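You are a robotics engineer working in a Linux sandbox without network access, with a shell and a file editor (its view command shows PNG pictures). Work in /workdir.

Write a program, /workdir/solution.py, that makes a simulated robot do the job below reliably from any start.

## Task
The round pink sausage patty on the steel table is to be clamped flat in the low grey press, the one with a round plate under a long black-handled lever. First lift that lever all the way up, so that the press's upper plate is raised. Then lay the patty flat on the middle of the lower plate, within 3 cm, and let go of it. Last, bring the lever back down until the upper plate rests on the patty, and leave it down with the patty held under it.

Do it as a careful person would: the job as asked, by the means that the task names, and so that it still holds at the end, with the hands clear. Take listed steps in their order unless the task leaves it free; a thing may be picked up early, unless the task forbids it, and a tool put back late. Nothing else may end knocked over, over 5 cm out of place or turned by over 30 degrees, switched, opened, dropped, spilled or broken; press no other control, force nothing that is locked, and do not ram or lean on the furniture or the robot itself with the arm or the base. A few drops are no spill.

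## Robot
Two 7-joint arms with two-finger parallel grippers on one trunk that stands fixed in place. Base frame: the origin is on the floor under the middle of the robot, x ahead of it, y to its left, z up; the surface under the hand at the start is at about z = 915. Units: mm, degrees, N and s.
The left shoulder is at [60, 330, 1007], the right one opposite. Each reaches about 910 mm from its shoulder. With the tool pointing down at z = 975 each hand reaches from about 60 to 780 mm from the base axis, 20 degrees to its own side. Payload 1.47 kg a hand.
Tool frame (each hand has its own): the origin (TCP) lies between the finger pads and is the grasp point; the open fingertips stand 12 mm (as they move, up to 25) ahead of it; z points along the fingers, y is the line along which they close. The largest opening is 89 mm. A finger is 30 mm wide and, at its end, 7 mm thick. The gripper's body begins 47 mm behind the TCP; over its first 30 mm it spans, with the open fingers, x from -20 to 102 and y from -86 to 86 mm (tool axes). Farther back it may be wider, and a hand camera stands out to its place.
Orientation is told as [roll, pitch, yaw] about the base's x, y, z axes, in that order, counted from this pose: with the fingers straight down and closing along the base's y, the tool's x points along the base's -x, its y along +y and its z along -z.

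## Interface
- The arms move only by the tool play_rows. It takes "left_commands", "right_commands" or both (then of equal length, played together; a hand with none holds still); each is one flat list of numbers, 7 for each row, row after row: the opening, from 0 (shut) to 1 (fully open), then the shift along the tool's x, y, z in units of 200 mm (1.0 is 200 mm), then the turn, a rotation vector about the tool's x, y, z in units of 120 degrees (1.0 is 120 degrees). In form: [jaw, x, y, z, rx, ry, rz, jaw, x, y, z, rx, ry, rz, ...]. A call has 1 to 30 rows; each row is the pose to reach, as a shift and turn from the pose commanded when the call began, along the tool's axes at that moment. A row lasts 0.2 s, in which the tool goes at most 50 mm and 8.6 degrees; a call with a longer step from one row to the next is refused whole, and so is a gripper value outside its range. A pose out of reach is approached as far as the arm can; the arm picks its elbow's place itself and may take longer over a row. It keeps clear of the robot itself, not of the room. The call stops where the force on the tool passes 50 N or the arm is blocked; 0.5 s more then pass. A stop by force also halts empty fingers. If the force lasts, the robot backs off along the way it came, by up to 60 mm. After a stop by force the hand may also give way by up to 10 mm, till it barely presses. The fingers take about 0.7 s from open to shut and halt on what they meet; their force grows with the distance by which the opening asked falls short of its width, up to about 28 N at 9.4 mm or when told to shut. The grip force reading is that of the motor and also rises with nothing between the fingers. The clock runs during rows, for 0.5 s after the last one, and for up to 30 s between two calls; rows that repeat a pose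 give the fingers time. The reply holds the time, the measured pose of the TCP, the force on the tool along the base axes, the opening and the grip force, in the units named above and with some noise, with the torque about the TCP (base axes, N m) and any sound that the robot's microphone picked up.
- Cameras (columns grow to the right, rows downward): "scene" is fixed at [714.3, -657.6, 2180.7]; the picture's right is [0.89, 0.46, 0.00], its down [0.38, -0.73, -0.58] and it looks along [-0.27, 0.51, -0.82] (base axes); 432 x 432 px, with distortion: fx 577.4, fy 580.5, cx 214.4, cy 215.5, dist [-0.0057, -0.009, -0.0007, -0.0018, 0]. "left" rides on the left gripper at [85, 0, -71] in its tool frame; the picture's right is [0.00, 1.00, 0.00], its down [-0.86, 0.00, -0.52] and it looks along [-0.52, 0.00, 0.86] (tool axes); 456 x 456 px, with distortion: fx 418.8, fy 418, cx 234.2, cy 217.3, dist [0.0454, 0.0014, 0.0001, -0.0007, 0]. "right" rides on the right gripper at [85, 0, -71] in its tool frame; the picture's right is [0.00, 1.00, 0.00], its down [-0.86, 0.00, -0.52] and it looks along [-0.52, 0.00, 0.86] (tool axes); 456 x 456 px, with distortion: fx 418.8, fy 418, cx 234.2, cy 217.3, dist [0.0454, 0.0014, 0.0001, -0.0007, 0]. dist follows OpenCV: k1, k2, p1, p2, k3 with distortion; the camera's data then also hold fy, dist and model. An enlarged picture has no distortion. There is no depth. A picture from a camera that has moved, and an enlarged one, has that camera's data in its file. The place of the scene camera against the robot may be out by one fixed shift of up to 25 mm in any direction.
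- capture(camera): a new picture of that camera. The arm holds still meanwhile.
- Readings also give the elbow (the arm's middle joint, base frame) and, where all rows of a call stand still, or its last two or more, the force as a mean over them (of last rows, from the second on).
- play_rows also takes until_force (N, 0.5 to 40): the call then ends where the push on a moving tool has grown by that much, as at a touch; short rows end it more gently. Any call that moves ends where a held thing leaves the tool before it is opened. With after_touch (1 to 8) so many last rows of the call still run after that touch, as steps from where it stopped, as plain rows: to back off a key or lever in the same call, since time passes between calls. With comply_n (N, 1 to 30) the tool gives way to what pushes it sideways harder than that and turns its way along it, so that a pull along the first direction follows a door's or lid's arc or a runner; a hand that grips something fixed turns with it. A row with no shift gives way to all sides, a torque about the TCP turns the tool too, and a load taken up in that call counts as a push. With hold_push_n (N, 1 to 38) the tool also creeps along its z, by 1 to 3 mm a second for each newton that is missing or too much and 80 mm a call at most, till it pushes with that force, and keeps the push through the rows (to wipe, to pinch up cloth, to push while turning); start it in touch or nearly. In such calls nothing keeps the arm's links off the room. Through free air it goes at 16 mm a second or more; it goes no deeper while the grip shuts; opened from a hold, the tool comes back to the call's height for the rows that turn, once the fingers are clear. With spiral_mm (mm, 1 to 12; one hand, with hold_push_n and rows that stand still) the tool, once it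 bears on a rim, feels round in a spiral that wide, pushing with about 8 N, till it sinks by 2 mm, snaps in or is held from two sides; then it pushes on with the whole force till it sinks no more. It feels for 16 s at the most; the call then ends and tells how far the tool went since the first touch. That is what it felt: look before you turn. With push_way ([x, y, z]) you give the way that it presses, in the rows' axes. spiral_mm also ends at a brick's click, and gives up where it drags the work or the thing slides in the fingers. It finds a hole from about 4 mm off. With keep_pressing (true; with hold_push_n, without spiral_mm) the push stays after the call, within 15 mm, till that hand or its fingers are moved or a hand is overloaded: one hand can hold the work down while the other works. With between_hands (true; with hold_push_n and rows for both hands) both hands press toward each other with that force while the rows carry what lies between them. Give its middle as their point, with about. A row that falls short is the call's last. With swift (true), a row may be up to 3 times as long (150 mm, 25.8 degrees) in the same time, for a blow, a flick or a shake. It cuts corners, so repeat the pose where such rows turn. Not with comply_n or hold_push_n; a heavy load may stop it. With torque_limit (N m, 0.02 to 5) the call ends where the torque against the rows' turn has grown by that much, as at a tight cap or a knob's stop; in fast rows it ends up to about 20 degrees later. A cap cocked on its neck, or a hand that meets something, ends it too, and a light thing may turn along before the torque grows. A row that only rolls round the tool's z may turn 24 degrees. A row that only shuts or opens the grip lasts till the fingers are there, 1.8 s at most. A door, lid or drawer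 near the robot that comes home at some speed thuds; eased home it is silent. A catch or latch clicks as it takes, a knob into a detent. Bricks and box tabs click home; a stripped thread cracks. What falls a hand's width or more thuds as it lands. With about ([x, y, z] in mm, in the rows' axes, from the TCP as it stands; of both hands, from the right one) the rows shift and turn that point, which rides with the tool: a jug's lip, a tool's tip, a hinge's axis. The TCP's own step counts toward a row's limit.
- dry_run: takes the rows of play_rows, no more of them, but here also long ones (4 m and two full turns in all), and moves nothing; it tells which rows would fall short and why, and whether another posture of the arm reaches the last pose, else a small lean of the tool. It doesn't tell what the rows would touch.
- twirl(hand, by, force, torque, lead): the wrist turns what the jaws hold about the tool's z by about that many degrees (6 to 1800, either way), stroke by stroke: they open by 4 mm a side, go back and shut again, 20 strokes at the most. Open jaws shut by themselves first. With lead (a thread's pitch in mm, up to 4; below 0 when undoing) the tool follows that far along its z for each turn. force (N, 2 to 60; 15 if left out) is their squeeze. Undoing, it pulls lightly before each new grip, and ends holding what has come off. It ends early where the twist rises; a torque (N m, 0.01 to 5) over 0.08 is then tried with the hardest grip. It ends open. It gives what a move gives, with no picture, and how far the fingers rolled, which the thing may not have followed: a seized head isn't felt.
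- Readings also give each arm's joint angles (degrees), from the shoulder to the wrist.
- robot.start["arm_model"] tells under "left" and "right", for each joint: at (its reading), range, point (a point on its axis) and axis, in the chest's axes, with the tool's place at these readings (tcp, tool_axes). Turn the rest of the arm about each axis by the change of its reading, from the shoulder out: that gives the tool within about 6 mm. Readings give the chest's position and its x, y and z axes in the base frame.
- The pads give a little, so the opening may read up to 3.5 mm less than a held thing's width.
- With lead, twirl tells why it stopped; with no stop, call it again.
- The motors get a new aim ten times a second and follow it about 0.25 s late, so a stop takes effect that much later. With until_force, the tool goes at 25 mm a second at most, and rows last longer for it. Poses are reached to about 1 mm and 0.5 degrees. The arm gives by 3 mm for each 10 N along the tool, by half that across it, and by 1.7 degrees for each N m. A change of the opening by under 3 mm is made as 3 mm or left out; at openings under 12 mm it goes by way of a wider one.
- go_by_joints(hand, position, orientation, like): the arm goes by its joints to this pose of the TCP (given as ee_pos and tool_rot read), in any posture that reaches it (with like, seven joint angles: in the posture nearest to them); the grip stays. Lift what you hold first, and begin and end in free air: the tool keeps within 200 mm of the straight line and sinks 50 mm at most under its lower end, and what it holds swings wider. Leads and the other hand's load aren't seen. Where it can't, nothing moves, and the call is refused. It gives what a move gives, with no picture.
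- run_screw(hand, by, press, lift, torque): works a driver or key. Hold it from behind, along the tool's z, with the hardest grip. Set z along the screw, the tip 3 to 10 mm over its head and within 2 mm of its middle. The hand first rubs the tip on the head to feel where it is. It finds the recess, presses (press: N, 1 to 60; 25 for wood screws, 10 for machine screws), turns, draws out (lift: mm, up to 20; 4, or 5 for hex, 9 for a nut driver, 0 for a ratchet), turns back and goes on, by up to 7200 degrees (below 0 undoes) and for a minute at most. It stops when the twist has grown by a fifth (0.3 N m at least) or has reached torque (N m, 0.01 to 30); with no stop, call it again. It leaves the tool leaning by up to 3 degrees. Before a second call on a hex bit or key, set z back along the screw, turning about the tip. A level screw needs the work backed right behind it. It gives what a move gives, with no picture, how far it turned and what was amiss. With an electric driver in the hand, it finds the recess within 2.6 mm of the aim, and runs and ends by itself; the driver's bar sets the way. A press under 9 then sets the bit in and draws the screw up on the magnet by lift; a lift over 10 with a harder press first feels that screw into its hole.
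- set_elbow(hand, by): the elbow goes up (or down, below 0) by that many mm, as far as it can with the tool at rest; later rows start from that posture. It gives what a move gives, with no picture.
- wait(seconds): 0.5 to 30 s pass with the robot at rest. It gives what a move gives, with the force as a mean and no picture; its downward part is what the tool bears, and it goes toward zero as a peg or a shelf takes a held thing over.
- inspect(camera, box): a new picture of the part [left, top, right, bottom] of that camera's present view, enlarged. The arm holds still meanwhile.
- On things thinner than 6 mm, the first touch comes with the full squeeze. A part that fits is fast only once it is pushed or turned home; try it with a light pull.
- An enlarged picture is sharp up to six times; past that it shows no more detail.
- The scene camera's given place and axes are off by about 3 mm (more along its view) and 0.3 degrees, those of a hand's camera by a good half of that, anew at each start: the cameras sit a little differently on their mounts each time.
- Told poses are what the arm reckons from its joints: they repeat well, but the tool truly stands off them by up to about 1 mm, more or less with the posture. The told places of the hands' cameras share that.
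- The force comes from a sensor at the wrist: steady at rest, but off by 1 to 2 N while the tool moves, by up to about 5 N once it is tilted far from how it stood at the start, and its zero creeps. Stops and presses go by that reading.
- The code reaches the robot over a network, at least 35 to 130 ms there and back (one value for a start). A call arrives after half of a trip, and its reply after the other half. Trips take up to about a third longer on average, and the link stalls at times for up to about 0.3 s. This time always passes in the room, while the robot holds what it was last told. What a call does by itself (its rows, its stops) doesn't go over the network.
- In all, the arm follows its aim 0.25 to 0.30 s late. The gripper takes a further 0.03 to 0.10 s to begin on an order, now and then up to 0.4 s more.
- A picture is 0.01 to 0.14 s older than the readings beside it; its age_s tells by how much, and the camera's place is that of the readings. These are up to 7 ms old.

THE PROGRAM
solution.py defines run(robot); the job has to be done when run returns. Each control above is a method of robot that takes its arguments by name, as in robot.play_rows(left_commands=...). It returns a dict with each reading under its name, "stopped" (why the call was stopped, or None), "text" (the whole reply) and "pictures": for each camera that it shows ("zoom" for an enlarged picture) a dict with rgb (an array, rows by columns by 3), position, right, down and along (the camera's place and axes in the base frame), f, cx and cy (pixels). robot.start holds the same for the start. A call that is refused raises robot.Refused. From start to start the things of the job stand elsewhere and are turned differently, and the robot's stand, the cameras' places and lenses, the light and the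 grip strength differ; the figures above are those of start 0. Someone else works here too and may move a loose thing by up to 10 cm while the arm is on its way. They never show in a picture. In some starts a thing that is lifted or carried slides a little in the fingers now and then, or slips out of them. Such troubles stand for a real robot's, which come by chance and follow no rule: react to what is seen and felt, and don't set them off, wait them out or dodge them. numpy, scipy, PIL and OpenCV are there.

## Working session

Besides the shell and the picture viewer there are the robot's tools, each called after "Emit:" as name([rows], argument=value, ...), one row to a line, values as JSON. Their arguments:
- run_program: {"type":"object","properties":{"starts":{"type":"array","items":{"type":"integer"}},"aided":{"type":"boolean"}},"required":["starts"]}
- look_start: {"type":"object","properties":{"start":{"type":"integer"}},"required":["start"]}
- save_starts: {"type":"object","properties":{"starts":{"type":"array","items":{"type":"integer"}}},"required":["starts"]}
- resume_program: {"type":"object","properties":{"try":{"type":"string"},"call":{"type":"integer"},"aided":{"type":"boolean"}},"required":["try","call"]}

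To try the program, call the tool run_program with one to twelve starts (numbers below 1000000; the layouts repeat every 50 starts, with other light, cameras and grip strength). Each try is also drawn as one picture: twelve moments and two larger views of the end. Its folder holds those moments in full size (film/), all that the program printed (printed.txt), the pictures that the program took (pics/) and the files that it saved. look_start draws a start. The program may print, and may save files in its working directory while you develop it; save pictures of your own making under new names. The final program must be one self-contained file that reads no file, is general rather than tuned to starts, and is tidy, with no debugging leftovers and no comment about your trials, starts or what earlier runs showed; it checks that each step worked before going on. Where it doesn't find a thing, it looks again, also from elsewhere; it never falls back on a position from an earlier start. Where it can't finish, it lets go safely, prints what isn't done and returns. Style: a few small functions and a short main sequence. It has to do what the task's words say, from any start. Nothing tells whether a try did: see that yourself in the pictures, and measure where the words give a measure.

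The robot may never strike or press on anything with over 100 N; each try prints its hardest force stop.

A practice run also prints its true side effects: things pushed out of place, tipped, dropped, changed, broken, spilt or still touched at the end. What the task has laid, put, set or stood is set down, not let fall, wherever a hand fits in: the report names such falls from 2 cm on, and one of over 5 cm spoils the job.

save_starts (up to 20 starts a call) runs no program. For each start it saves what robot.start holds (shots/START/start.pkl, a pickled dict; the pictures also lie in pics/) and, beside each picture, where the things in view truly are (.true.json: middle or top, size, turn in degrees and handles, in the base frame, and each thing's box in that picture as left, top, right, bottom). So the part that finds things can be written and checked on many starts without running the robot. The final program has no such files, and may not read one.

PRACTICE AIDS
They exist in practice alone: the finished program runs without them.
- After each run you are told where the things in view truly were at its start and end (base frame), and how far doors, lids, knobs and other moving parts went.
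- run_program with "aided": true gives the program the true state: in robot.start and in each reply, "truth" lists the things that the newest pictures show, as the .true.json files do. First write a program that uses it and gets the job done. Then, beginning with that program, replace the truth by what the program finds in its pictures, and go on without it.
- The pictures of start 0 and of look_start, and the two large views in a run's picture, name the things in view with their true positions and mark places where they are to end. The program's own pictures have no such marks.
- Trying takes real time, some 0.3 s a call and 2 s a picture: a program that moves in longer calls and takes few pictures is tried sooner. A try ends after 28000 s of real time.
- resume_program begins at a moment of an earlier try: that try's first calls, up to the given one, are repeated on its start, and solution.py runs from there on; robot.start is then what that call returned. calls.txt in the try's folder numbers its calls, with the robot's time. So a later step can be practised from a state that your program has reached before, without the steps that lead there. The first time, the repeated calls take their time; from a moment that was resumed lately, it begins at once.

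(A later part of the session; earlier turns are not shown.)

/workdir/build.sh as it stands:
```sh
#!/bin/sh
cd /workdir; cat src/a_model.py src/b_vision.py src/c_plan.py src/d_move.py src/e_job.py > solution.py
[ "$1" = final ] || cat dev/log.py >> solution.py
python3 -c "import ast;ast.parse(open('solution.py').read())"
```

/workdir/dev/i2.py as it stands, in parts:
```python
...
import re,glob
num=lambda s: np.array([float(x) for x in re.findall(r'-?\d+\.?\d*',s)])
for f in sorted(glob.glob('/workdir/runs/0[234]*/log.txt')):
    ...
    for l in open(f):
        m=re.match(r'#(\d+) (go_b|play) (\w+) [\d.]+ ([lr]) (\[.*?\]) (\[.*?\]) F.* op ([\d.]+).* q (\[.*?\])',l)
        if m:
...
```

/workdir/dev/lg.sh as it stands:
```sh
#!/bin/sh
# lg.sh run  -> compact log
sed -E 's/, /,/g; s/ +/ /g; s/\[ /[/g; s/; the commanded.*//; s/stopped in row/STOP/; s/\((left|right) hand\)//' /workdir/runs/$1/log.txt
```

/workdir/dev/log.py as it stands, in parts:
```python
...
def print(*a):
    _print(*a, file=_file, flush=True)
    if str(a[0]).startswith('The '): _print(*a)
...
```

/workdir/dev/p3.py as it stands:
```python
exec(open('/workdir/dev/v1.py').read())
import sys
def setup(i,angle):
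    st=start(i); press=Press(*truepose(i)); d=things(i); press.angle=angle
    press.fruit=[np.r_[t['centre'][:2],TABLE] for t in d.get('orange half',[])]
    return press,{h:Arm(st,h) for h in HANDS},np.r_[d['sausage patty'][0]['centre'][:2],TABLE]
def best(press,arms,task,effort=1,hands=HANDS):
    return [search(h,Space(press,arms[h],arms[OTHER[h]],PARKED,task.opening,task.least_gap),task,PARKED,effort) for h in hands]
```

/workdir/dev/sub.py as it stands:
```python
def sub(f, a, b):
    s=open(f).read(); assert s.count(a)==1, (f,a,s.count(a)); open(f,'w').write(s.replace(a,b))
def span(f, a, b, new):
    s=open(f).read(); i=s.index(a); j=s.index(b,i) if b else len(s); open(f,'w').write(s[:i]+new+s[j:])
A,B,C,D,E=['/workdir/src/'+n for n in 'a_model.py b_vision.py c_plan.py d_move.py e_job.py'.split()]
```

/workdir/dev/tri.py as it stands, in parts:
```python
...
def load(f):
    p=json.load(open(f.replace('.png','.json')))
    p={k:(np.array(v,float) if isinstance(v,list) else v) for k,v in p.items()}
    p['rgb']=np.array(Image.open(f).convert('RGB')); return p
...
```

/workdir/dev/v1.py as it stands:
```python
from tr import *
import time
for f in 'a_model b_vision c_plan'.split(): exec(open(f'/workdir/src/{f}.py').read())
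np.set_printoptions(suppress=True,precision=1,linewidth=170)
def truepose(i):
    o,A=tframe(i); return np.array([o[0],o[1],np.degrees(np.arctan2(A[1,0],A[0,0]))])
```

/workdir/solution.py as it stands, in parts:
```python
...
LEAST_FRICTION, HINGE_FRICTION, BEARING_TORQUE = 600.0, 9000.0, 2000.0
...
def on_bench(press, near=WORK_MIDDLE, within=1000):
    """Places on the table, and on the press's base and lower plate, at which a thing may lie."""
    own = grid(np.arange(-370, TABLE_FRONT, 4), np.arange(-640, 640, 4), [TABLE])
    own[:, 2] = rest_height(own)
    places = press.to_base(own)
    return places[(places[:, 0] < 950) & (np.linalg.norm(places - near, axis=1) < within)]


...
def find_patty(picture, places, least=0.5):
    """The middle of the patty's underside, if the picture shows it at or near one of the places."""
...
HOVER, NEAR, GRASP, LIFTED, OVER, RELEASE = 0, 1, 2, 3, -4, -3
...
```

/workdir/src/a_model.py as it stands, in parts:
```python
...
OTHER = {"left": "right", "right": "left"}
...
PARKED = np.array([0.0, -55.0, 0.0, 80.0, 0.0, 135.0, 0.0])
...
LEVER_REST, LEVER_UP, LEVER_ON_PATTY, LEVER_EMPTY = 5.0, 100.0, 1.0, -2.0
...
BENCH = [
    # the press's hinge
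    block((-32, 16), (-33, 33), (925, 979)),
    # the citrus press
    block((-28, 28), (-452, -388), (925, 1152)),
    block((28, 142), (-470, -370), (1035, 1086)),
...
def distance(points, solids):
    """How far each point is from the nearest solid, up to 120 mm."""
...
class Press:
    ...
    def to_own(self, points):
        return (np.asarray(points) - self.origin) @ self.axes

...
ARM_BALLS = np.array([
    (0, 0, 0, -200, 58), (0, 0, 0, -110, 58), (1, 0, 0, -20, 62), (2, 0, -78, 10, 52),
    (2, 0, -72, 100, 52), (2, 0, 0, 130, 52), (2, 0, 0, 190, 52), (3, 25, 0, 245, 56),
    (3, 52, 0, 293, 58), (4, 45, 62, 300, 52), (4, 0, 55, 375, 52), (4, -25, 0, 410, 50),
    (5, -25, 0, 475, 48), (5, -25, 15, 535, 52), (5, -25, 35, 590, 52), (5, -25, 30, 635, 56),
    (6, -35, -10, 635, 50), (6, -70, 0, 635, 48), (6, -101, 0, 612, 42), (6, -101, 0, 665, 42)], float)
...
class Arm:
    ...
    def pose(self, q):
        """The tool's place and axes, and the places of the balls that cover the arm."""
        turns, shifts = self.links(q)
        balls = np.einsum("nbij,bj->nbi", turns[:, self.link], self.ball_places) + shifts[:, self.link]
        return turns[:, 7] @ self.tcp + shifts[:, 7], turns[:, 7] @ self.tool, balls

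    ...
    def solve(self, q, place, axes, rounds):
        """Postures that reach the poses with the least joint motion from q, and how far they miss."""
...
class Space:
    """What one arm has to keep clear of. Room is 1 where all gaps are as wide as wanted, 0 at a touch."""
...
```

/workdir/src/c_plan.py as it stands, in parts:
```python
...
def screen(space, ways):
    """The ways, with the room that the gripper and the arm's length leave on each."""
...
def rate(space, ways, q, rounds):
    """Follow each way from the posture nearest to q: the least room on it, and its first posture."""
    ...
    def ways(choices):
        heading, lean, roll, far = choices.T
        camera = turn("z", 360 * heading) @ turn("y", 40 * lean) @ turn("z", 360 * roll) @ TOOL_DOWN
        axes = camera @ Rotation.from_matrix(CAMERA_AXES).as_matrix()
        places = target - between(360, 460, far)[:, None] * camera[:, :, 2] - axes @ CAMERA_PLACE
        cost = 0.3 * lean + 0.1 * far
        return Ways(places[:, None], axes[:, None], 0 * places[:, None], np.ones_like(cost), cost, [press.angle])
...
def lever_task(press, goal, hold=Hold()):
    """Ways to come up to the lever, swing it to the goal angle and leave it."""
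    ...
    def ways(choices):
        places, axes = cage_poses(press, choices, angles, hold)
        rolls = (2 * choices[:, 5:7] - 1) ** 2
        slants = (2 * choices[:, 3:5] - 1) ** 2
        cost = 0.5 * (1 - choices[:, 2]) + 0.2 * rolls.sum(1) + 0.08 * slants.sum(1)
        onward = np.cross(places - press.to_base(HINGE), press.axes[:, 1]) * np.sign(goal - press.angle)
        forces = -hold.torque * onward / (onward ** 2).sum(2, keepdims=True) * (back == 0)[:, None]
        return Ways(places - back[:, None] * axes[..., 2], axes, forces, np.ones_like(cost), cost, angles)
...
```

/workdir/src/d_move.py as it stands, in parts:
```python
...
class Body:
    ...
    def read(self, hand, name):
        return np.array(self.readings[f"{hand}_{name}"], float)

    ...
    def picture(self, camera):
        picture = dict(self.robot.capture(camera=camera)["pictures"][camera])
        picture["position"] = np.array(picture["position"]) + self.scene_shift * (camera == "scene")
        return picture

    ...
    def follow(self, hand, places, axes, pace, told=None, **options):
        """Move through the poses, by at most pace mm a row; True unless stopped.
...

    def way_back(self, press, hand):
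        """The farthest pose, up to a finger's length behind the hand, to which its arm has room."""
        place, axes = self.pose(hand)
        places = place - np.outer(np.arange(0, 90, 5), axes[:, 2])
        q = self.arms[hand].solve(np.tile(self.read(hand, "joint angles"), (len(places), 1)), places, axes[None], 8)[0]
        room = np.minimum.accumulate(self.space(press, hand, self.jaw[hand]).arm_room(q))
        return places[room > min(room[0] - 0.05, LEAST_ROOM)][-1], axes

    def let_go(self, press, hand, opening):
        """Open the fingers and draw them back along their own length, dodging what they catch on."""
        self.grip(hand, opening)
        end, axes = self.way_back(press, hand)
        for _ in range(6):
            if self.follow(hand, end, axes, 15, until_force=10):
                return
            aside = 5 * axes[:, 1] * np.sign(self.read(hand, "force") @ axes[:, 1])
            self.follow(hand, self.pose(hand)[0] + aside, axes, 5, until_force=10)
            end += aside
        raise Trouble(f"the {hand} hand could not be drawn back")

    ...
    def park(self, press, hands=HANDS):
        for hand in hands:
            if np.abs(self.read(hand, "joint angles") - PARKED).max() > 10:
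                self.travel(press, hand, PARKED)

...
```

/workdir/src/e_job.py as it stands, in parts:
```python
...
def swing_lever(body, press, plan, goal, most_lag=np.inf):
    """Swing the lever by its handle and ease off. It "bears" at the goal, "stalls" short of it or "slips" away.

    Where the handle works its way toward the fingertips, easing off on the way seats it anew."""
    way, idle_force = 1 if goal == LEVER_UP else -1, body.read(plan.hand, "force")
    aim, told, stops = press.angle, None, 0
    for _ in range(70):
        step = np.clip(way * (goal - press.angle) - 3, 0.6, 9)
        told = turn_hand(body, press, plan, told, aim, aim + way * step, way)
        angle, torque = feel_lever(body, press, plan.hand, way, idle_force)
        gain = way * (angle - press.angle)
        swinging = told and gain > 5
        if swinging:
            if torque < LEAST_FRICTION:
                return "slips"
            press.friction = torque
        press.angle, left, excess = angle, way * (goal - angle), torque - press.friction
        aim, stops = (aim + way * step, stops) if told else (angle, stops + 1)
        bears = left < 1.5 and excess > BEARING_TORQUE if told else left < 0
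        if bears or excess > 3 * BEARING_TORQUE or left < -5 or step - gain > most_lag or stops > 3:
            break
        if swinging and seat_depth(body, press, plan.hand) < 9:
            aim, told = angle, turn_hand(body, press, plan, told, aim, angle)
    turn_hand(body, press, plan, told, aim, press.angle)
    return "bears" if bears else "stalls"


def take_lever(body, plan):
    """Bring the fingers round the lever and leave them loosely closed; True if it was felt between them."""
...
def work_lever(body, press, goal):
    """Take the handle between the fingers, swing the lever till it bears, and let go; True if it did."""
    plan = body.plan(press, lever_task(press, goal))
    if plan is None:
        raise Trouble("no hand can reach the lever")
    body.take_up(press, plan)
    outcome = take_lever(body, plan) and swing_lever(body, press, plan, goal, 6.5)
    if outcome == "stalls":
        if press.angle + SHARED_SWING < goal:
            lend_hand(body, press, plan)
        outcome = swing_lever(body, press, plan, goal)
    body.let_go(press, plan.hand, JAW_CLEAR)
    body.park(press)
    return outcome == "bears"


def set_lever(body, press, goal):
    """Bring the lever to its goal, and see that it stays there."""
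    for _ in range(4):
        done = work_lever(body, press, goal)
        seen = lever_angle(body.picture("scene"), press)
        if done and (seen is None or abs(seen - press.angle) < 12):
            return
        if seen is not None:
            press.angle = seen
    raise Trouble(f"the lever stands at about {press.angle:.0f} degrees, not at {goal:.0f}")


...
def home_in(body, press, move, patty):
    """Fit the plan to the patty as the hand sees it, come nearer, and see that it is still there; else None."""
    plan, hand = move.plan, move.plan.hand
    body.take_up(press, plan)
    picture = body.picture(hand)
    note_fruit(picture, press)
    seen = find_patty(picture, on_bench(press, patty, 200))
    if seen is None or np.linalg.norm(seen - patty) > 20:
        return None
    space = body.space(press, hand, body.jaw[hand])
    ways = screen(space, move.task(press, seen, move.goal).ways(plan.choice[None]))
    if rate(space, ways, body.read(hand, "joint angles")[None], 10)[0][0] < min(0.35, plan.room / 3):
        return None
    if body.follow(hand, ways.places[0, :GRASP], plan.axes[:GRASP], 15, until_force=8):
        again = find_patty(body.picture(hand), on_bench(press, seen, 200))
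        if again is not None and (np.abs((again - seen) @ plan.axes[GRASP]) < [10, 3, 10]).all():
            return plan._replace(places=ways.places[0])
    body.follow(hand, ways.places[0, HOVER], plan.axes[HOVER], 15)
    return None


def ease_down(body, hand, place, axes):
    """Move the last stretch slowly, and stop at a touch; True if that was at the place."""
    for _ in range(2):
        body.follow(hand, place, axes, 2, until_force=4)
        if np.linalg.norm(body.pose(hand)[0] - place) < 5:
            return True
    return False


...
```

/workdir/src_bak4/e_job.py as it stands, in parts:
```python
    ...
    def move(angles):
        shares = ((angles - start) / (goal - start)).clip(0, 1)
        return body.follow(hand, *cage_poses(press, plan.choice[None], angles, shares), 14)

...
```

```bash
cd /workdir/dev && ./lg.sh 046_start707 | grep -nE "search Plan|^#17[0-9] |^#18[0-4] |work_lever" | tail -42 | cut -c1-180
```

```text
267:>> search Plan right score 0.55 room 0.98 choice [87. 1. 58. 67. 47. 26. 33. 65. 17. 14.] q [25. -39. -14. 156. -48. 34. 59.] [6.7s]
268:>> search Plan left score -0.60 room -0.60 choice [12. 33. 77. 99. 27. 24. 34. 63. 10. 56.] q [22. 64. -11. 26. 43. 67. 121.] [0.1s]
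269:>> search Plan right score -0.60 room -0.60 choice [89. 4. 90. 68. 53. 94. 67. 79. 64. 20.] q [-127. -32. 143. 91. 2. 26. 28.] [0.2s]
270:>> search Plan left score -0.60 room -0.60 choice [23. 43. 52. 20. 85. 42. 62. 79. 23. 59.] q [22. 61. 26. 29. -26. 64. -173.] [0.6s]
271:>> search Plan right score 0.42 room 0.75 choice [93. 98. 83. 1. 100. 89. 62. 48. 41. 50.] q [65. 36. -53. 97. 49. 19. -21.] [5.2s]
272:>> search Plan left score 0.29 room 0.58 choice [93. 94. 52. 15. 83. 87. 7. 87. 85. 22.] q [62. 43. 12. 62. -55. 66. 87.] [1.1s]
273:>> search Plan right score -0.65 room -0.65 choice [100. 7. 57. 55. 49. 57. 65. 31. 14. 89.] q [34. -54. -47. 167. -86. 19. 54.] [0.1s]
274:>> search Plan left score 0.43 room 0.72 choice [92. 95. 54. 61. 44. 78. 12. 98. 84. 30.] q [-97. -46. 153. 62. -24. 58. 76.] [5.5s]
275:>> search Plan right score -0.61 room -0.61 choice [0. 79. 17. 50. 25. 55. 85. 49. 31. 47.] q [-36. 31. 20. 80. 27. 106. 47.] [0.6s]
276:>> search Plan left score -0.15 room -0.15 choice [83. 85. 24. 47. 42. 62. 45. 54. 49. 74.] q [36. 40. -50. 77. 61. 59. -65.] [0.8s]
277:>> search Plan right score -0.66 room -0.66 choice [1. 61. 56. 46. 33. 52. 56. 39. 51. 34.] q [175. -66. -120. 57. -66. 31. -164.] [0.1s]
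278:>> search Plan left score 0.25 room 0.46 choice [87. 93. 15. 100. 99. 13. 46. 60. 59. 37.] q [57. 39. -62. 92. 58. 37. -35.] [4.6s]
279:>> search Plan right score -0.61 room -0.61 choice [0. 58. 31. 71. 47. 2. 49. 17. 50. 2.] q [44. 54. -14. 58. 15. 17. 175.] [0.5s]
298:#170 play n30 340.7 r [700.5,47.3,981.3] [-0.2,43.1,-84.4] F [0.4,-0.5,-1.1] op 74.4 7.5 q [17 53 5 48 40 73 -86] 
299:#171 play n14 344.1 r [700.3,48.1,955.5] [-0.1,43.2,-84.4] F [1.2,0.0,1.7] op 74.4 7.8 q [16 53 6 52 40 69 -89] 
302:#172 play n3 345.6 r [700.1,48.0,954.2] [-0.1,43.2,-84.4] F [0.5,-0.2,0.2] op 88.8 0.0 q [16 52 6 52 40 69 -89] 
303:#173 play n6 349.6 r [705.5,-9.7,1016.8] [0.0,43.2,-84.3] F [0.3,-0.3,-0.4] op 88.8 0.1 q [11 49 6 49 39 78 -88] 
304:#174 capture {'camera': 'right'}
307:>> search Plan left score 0.36 room 0.64 choice [3. 36. 45. 83. 25. 100. 94.] q [45. -37. -24. 128. 48. 32. -89.] [0.6s]
308:>> search Plan right score 0.35 room 0.65 choice [73. 22. 0. 22. 51. 0. 27.] q [8. -9. 5. 125. 109. 67. -143.] [0.6s]
309:>> search Plan left score 0.39 room 0.68 choice [2. 0. 46. 82. 46. 94. 91.] q [48. -32. -39. 134. 92. 52. -138.] [2.7s]
310:>> search Plan right score 0.37 room 0.65 choice [99. 17. 0. 22. 65. 0. 51.] q [10. -5. 3. 105. 77. 67. -118.] [2.7s]
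311:>> search Plan left score 0.40 room 0.68 choice [19. 11. 45. 82. 47. 94. 92.] q [-59. -34. 42. 137. 118. 98. -129.] [4.1s]
312:>> search Plan right score 0.37 room 0.65 choice [86. 7. 0. 22. 56. 0. 46.] q [12. -4. -2. 111. 89. 71. -130.] [4.2s]
313:#175 go_b dq2 366.7 r [661.9,-28.8,1091.5] [1.0,34.3,-85.5] F [0.0,0.1,0.0] op 88.8 0.0 q [12 35 7 57 30 81 -80] 
314:#176 go_b dq0 367.9 r [609.8,-60.6,1158.8] [3.1,25.8,-88.6] F [0.3,-0.1,0.0] op 88.8 0.1 q [14 21 4 65 22 84 -73] 
315:#177 go_b dq1 369.9 r [551.1,-102.0,1215.0] [6.5,18.3,-93.2] F [0.6,-0.2,0.3] op 88.8 0.1 q [16 7 3 73 14 87 -66] 
316:#178 go_b dq1 371.0 r [488.4,-151.4,1259.7] [11.4,12.7,-100.0] F [0.4,-0.7,-0.4] op 88.8 0.0 q [16 -7 3 81 6 90 -58] 
317:#179 go_b dq0 372.1 r [422.7,-208.2,1293.2] [17.4,9.3,-108.2] F [-0.2,-0.4,0.3] op 88.8 0.2 q [18 -22 2 89 -3 93 -51] 
318:#180 go_b dq0 373.2 r [357.1,-269.0,1311.3] [23.5,8.5,-117.4] F [0.1,-0.4,0.0] op 88.8 0.1 q [20 -35 1 97 -11 96 -44] 
319:#181 go_b dq0 374.5 r [298.2,-271.9,1302.4] [12.6,23.4,-117.3] F [0.0,-0.2,-0.2] op 88.8 0.0 q [21 -47 -7 105 3 97 -44] 
320:#182 go_b dq0 375.7 r [239.5,-267.6,1303.5] [0.4,40.2,-118.0] F [0.6,-0.1,-0.5] op 88.8 0.1 q [23 -59 -14 113 17 97 -43] 
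321:#183 go_b dq2 376.8 r [178.4,-268.2,1318.0] [-15.6,57.8,-121.3] F [0.3,-0.5,0.0] op 88.8 0.1 q [22 -71 -22 121 32 98 -44] 
322:#184 go_b dq44 379.2 r [112.1,-284.9,1341.9] [-46.7,74.8,-137.9] F [0.6,0.0,-0.5] op 88.8 0.0 q [-18 -56 -31 124 65 136 -66] 
394:>> work_lever False angle 24.9 [17.0s]
397:>> search Plan left score 0.36 room 0.62 choice [8. 6. 39. 82. 83. 100. 76.] q [32. 35. -32. 91. 136. 61. -83.] [0.6s]
398:>> search Plan right score 0.35 room 0.65 choice [67. 8. 0. 22. 48. 0. 47.] q [-2. 37. 26. 82. 111. 33. -87.] [0.6s]
399:>> search Plan left score 0.37 room 0.63 choice [44. 12. 48. 82. 84. 98. 77.] q [19. 34. -15. 88. 131. 56. -87.] [2.7s]
400:>> search Plan right score 0.36 room 0.65 choice [98. 13. 0. 22. 54. 0. 41.] q [17. 34. -2. 82. 116. 42. -79.] [2.7s]
401:>> search Plan left score 0.38 room 0.63 choice [10. 25. 48. 82. 84. 100. 71.] q [25. 35. -23. 89. 133. 59. -85.] [4.1s]
402:>> search Plan right score 0.36 room 0.65 choice [78. 29. 0. 22. 52. 0. 43.] q [12. 34. 5. 82. 115. 40. -81.] [4.4s]
465:>> work_lever True angle -0.1 [17.2s]
```

```bash
cd /workdir/dev && cat > i3.py <<'E'
exec(open("p3.py").read())
press,arms,_=setup(7,101); arm=arms['left']
task=lever_task(press,LEVER_ON_PATTY); w=task.ways(np.array([[19,11,45,82,47,94,92]])/100)
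q=np.array([[-55,-32,39,137,116,96,-130.]])
for k,a in enumerate(w.angles):
    q=arm.solve(q,w.places[:,k],w.axes[:,k],8)[0]; balls=arm.pose(q)[2]; own=press.to_own(balls[0])
    g=np.array([distance(own,[s])-ARM_BALLS[:,4] for s in BENCH])[:,3:]; j=np.unravel_index(g.argmin(),g.shape)
    print(round(a),q[0].round(),g.min().round(),j[0],j[1]+3,balls[0,8].round())
E
python3 i3.py; ls ../runs/046_start707/film; python3 - <<'E'
import json,glob
f=glob.glob('/workdir/shots/7/pics/*scene*.true.json')+glob.glob('/workdir/shots/7/*scene*.true.json')
d=json.load(open(f[0])); 
for t in (d if isinstance(d,list) else d.get('things',d)):
    if 'soup' in str(t): print(t)
E
```

```text
101 [ -55.  -33.   38.  138.  116.   97. -130.] 62.0 0 8 [  14.  209. 1275.]
101 [ -54.  -32.   44.  134.  120.   90. -130.] 62.0 0 8 [  16.  209. 1276.]
101 [ -54.  -30.   51.  129.  123.   84. -130.] 62.0 0 8 [  24.  212. 1278.]
91 [ -61.  -17.   62.  118.  118.   75. -124.] 62.0 0 8 [  71.  255. 1295.]
81 [ -64.   12.   80.  106.  101.   52. -122.] 53.0 7 18 [ 136.  369. 1292.]
71 [ -46.   26.   70.   96.   91.   41. -113.] 33.0 7 18 [ 194.  399. 1264.]
61 [ -35.   34.   64.   86.   84.   36. -103.] 27.0 7 18 [ 237.  398. 1236.]
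51 [-26.  41.  58.  77.  79.  33. -92.] 27.0 7 18 [ 272.  385. 1209.]
41 [-19.  48.  53.  68.  75.  31. -82.] 33.0 7 18 [ 299.  368. 1181.]
31 [-12.  54.  48.  60.  71.  29. -72.] 38.0 11 9 [ 319.  348. 1153.]
21 [ -7.  59.  43.  53.  68.  27. -61.] 11.0 11 9 [ 333.  327. 1125.]
11 [ -2.  64.  38.  48.  66.  24. -51.] -12.0 11 9 [ 342.  309. 1100.]
1 [  1.  67.  34.  45.  64.  22. -41.] -30.0 11 9 [ 347.  295. 1080.]
1 [-10.  58.  41.  63.  73.  20. -53.] 16.0 11 9 [ 331.  342. 1130.]
1 [-19.  51.  46.  76.  79.  20. -60.] 25.0 7 18 [ 309.  378. 1162.]
00_0s.png
01_17s.png
02_40s.png
03_90s.png
04_130s.png
05_163s.png
06_204s.png
07_241s.png
08_321s.png
09_431s.png
10_510s.png
11_542s.png
{'name': 'can of tomato soup', 'centre': [352.0, 381.0, 971.0], 'size': [75.0, 75.0, 112.0], 'yaw': 85.0, 'tilt': 0, 'foot_top_z': [915.0, 1027.0], 'box': [135, 95, 164, 139]}
{'name': 'can of tomato soup', 'centre': [354.0, 477.0, 971.0], 'size': [75.0, 75.0, 112.0], 'yaw': 88.0, 'tilt': 0, 'foot_top_z': [915.0, 1027.0], 'box': [140, 75, 167, 116]}
```

```bash
cd /workdir/dev && cat > i3.py <<'E'
exec(open("p3.py").read())
press,arms,_=setup(7,101); arm=arms['left']
task=lever_task(press,LEVER_ON_PATTY); w=task.ways(np.array([[19,11,45,82,47,94,92]])/100)
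a=np.array([[-59,-34,42,137,118,98,-129.]]); b=np.array([[-55,-32,39,137,116,96,-130.]])
for s in (-2,-1,-.5,0,.5,1,2):
  q=a+(b-a)*s; out=[]
  for k,an in enumerate(w.angles):
    q=arm.solve(q,w.places[:,k],w.axes[:,k],5)[0]; balls=arm.pose(q)[2]; own=press.to_own(balls[0])
    g=np.array([distance(own,[s])-ARM_BALLS[:,4] for s in BENCH])[:,3:]; out.append(int(g.min()))
    if s==0: print('    ',q[0].round(),balls[0,8].round())
  print(s,out)
E
python3 i3.py
```

```text
-2 [62, 62, 62, 62, 53, 32, 27, 26, 32, 40, 49, 62, 41, 55, 25]
-1 [62, 62, 62, 62, 53, 32, 27, 26, 32, 40, 49, 62, 42, 55, 25]
-0.5 [62, 62, 62, 62, 53, 32, 27, 26, 32, 40, 49, 62, 41, 55, 25]
     [ -59.  -35.   41.  138.  117.   99. -129.] [  19.  197. 1270.]
     [ -58.  -34.   47.  134.  122.   93. -129.] [  20.  195. 1269.]
     [ -58.  -33.   53.  130.  125.   86. -129.] [  26.  196. 1271.]
     [ -67.  -20.   65.  118.  120.   79. -123.] [  71.  236. 1289.]
     [ -96.  -14.   96.  108.  117.   73. -115.] [ 119.  261. 1290.]
     [-116.  -25.  110.   98.  124.   77. -102.] [ 164.  227. 1266.]
     [-126.  -34.  116.   89.  130.   78.  -91.] [ 206.  209. 1237.]
     [-133.  -42.  120.   80.  133.   76.  -80.] [ 241.  204. 1207.]
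     [-139.  -49.  124.   71.  136.   72.  -71.] [ 270.  205. 1177.]
     [-143.  -56.  126.   63.  137.   66.  -62.] [ 293.  209. 1147.]
     [-146.  -62.  128.   56.  137.   61.  -53.] [ 310.  213. 1118.]
     [-148.  -67.  129.   50.  136.   56.  -44.] [ 322.  216. 1091.]
     [-149.  -72.  129.   47.  134.   51.  -35.] [ 328.  215. 1069.]
     [-143.  -61.  129.   66.  133.   58.  -43.] [ 303.  199. 1119.]
     [-140.  -54.  128.   79.  131.   63.  -48.] [ 283.  198. 1154.]
0 [62, 62, 62, 62, 53, 32, 27, 26, 32, 40, 49, 62, 42, 55, 25]
0.5 [62, 62, 62, 62, 53, 32, 27, 26, 32, 38, 11, -11, -30, 16, 25]
1 [62, 62, 62, 62, 53, 32, 27, 26, 32, 38, 11, -12, -30, 15, 25]
2 [62, 62, 62, 62, 53, 32, 27, 26, 32, 38, 11, -12, -30, 16, 25]
```

```bash
cd /workdir/dev && cat > i4.py <<'E'
exec(open("p3.py").read())
import re,glob
num=lambda s: np.array([float(x) for x in re.findall(r'-?\d+\.?\d*',s)])
n=0
for f in sorted(glob.glob('/workdir/runs/0[34]*/log.txt')):
    if f[14:17]=='045' or 'resum' in open(f.replace('log.txt','calls.txt')).read()[:300]: continue
    if f[14:17] in ('040','041','042'): continue
    i=int(f.split('start')[1].split('/')[0]); press,arms,_=setup(i%50,5)
    plans=[]; fresh=True; last={}; goal=LEVER_UP; prev=None
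    for l in open(f):
        m=re.match(r'>> search Plan (\w+) score (\S+) room (\S+) choice (\[.*?\]) q (\[.*?\])',l)
        if m:
            if fresh: plans=[]; fresh=False
            plans.append((float(m[2]),float(m[3]),m[1],num(m[4])/100,num(m[5]))); continue
        fresh=True
        m=re.match(r'>> work_lever (\w+) angle (\S+)',l)
        if m:
            press.angle=float(m[2])
            if m[1]=='True': goal=LEVER_ON_PATTY if goal==LEVER_UP else LEVER_UP
        m=re.match(r'#(\d+) (go_b|play) (\w+) [\d.]+ ([lr]) (\[.*?\]) (\[.*?\]) F.* op ([\d.]+).* q (\[.*?\])',l)
        if not m: continue
        h={'l':'left','r':'right'}[m[4]]
        if m[2]=='play' and prev=='go_b' and m[3]!='n3' and plans and len(plans[0][3])==7 and abs(float(m[7])-56)<2:
            p=min([p for p in plans if p[2]==h],key=lambda p:np.abs(p[4]-last[h]).sum())
            space=Space(press,arms[h],arms[OTHER[h]],PARKED,56); w=screen(space,lever_task(press,goal).ways(p[3][None]))
            r=rate(space,w,last[h][None],10)[0][0]
            q=p[4][None]; hy=[]
            for k in range(15): q=arms[h].solve(q,w.places[:,k],w.axes[:,k],5)[0]; hy.append(np.hypot(q[0,1],abs(q[0,2])-90))
            n+=1
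            if r<p[1]-0.2 or min(hy)<30: print(f[14:-8],m[1],h,goal,'plan',p[1],'actual',round(r,2),'dq',np.abs(p[4]-last[h]).max(),'sing',round(min(hy)))
            plans=[]
        last[h]=num(m[8]); prev=m[2]
print(n)
E
python3 i4.py
```

```text
030_start52 26 left 100.0 plan 1.0 actual 1.0 dq 4.0 sing 26
030_start74 24 left 100.0 plan 1.0 actual 0.99 dq 5.0 sing 22
030_start86 116 left 1.0 plan 1.0 actual 1.0 dq 1.0 sing 23
043_start612 25 left 100.0 plan 1.0 actual 1.0 dq 4.0 sing 19
043_start625 25 left 100.0 plan 0.95 actual 0.95 dq 4.0 sing 20
043_start691 26 left 100.0 plan 0.99 actual 0.98 dq 4.0 sing 28
043_start691 101 left 1.0 plan 1.0 actual 1.0 dq 2.0 sing 19
046_start707 200 left 1.0 plan 0.68 actual -0.76 dq 4.0 sing 17
046_start748 45 left 100.0 plan 1.0 actual 0.79 dq 4.0 sing 20
77
```

```bash
cd /workdir/dev && python3 - <<'E'
from sub import *
sub(D,'''    def way_back(self''','''    def has_bumped(self):
        """Whether the last move ended with a link of the arm against something."""
        return "arm on" in (self.readings["stopped"] or "")

    def way_back(self''')
open(D,'a').write('''
    def refit(self, press, plan, task):
        """A plan fitted to a task, or None if that leaves too little room from the posture that the arm has taken."""
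        space = self.space(press, plan.hand, plan.opening)
        ways = screen(space, task.ways(plan.choice[None]))
        room = rate(space, ways, self.read(plan.hand, "joint angles")[None], 10)[0][0]
        return plan._replace(places=ways.places[0]) if room > min(0.35, plan.room / 3) else None
''')
span(E,'''    space = body.space(press, hand, body.jaw[hand])
    ways = screen''','''

def ease_down''','''    plan = body.refit(press, plan, move.task(press, seen, move.goal))
    if plan is None:
        return None
    if body.follow(hand, plan.places[:GRASP], plan.axes[:GRASP], 15, until_force=8):
        again = find_patty(body.picture(hand), on_bench(press, seen, 200))
        if again is not None and (np.abs((again - seen) @ plan.axes[GRASP]) < [10, 3, 10]).all():
            return plan
    body.follow(hand, plan.places[HOVER], plan.axes[HOVER], 15)
    return None
''')
sub(E,'''    """Swing the lever by its handle and ease off. It "bears" at the goal, "stalls" short of it or "slips" away.

    Where the handle works its way toward the fingertips, easing off on the way seats it anew."""''',
'''    """Swing the lever by its handle and ease off. It "bears" at the goal or "stalls" short of it.

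    The swing "fails" where the handle slips away or the arm meets something. Where the handle
    works its way toward the fingertips, easing off on the way seats it anew."""''')
sub(E,'''        if swinging:
            if torque < LEAST_FRICTION:
                return "slips"
            press.friction = torque
''','''        if body.has_bumped() or (swinging and torque < LEAST_FRICTION):
            return "fails"
        if swinging:
            press.friction = torque
''')
sub(E,'''    plan = body.plan(press, lever_task(press, goal))
''','''    task = lever_task(press, goal)
    plan = body.plan(press, task)
''')
sub(E,'''    outcome = take_lever(body, plan) and swing''','''    outcome = body.refit(press, plan, task) and take_lever(body, plan) and swing''')
sub(E,'''    for _ in range(4):
        done = work_lever''','''    for _ in range(6):
        done = work_lever''')
E
cd .. && diff -u src_bak10/e_job.py src/e_job.py; diff -u src_bak10/d_move.py src/d_move.py; ./build.sh final; awk 'length>120' solution.py; grep -ohE "blocked \([a-z ']*\)" runs/*/log.txt | sort | uniq -c
```

```text
--- src_bak10/e_job.py	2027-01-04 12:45:58.152908086 +0000
+++ src/e_job.py	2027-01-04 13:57:36.733779290 +0000
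@@ -86,9 +86,10 @@
 
 
 def swing_lever(body, press, plan, goal, most_lag=np.inf):
-    """Swing the lever by its handle and ease off. It "bears" at the goal, "stalls" short of it or "slips" away.
+    """Swing the lever by its handle and ease off. It "bears" at the goal or "stalls" short of it.
 
-    Where the handle works its way toward the fingertips, easing off on the way seats it anew."""
+    The swing "fails" where the handle slips away or the arm meets something. Where the handle
+    works its way toward the fingertips, easing off on the way seats it anew."""
     way, idle_force = 1 if goal == LEVER_UP else -1, body.read(plan.hand, "force")
     aim, told, stops = press.angle, None, 0
     for _ in range(70):
@@ -97,9 +98,9 @@
         angle, torque = feel_lever(body, press, plan.hand, way, idle_force)
         gain = way * (angle - press.angle)
         swinging = told and gain > 5
+        if body.has_bumped() or (swinging and torque < LEAST_FRICTION):
+            return "fails"
         if swinging:
-            if torque < LEAST_FRICTION:
-                return "slips"
             press.friction = torque
         press.angle, left, excess = angle, way * (goal - angle), torque - press.friction
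         aim, stops = (aim + way * step, stops) if told else (angle, stops + 1)
@@ -153,11 +154,12 @@
 
 def work_lever(body, press, goal):
     """Take the handle between the fingers, swing the lever till it bears, and let go; True if it did."""
-    plan = body.plan(press, lever_task(press, goal))
+    task = lever_task(press, goal)
+    plan = body.plan(press, task)
     if plan is None:
         raise Trouble("no hand can reach the lever")
     body.take_up(press, plan)
-    outcome = take_lever(body, plan) and swing_lever(body, press, plan, goal, 6.5)
+    outcome = body.refit(press, plan, task) and take_lever(body, plan) and swing_lever(body, press, plan, goal, 6.5)
     if outcome == "stalls":
         if press.angle + SHARED_SWING < goal:
             lend_hand(body, press, plan)
@@ -169,7 +171,7 @@
 
 def set_lever(body, press, goal):
     """Bring the lever to its goal, and see that it stays there."""
-    for _ in range(4):
+    for _ in range(6):
         done = work_lever(body, press, goal)
         seen = lever_angle(body.picture("scene"), press)
         if done and (seen is None or abs(seen - press.angle) < 12):
@@ -219,15 +221,14 @@
     seen = find_patty(picture, on_bench(press, patty, 200))
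     if seen is None or np.linalg.norm(seen - patty) > 20:
         return None
-    space = body.space(press, hand, body.jaw[hand])
-    ways = screen(space, move.task(press, seen, move.goal).ways(plan.choice[None]))
-    if rate(space, ways, body.read(hand, "joint angles")[None], 10)[0][0] < min(0.35, plan.room / 3):
+    plan = body.refit(press, plan, move.task(press, seen, move.goal))
+    if plan is None:
         return None
-    if body.follow(hand, ways.places[0, :GRASP], plan.axes[:GRASP], 15, until_force=8):
+    if body.follow(hand, plan.places[:GRASP], plan.axes[:GRASP], 15, until_force=8):
         again = find_patty(body.picture(hand), on_bench(press, seen, 200))
         if again is not None and (np.abs((again - seen) @ plan.axes[GRASP]) < [10, 3, 10]).all():
-            return plan._replace(places=ways.places[0])
-    body.follow(hand, ways.places[0, HOVER], plan.axes[HOVER], 15)
+            return plan
+    body.follow(hand, plan.places[HOVER], plan.axes[HOVER], 15)
     return None
 
 
--- src_bak10/d_move.py	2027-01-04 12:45:58.152816446 +0000
+++ src/d_move.py	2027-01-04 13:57:36.732681240 +0000
@@ -57,6 +57,10 @@
     def holds(self, hand, margin=0.7):
         return self.read(hand, "opening") > self.jaw[hand] + margin
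 
+    def has_bumped(self):
+        """Whether the last move ended with a link of the arm against something."""
+        return "arm on" in (self.readings["stopped"] or "")
+
     def way_back(self, press, hand):
         """The farthest pose, up to a finger's length behind the hand, to which its arm has room."""
         place, axes = self.pose(hand)
@@ -122,3 +126,10 @@
         self.park(press, [OTHER[plan.hand]])
         self.grip(plan.hand, plan.opening)
         self.travel(press, plan.hand, plan.q)
+
+    def refit(self, press, plan, task):
+        """A plan fitted to a task, or None if that leaves too little room from the posture that the arm has taken."""
+        space = self.space(press, plan.hand, plan.opening)
+        ways = screen(space, task.ways(plan.choice[None]))
+        room = rate(space, ways, self.read(plan.hand, "joint angles")[None], 10)[0][0]
+        return plan._replace(places=ways.places[0]) if room > min(0.35, plan.room / 3) else None
      8 blocked (forearm on something outside)
     77 blocked (hand on something outside)
      1 blocked (upper arm on something outside)
```

```bash
cd /workdir/dev && python3 - <<'E'
from sub import *
sub(E,'''    outcome = body.refit(press, plan, task) and take_lever(body, plan) and swing''','''    if body.refit(press, plan, task) is None:
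        body.park(press)
        return False
    outcome = take_lever(body, plan) and swing''')
E
cd .. && ./build.sh
```

```text
(no output)
```

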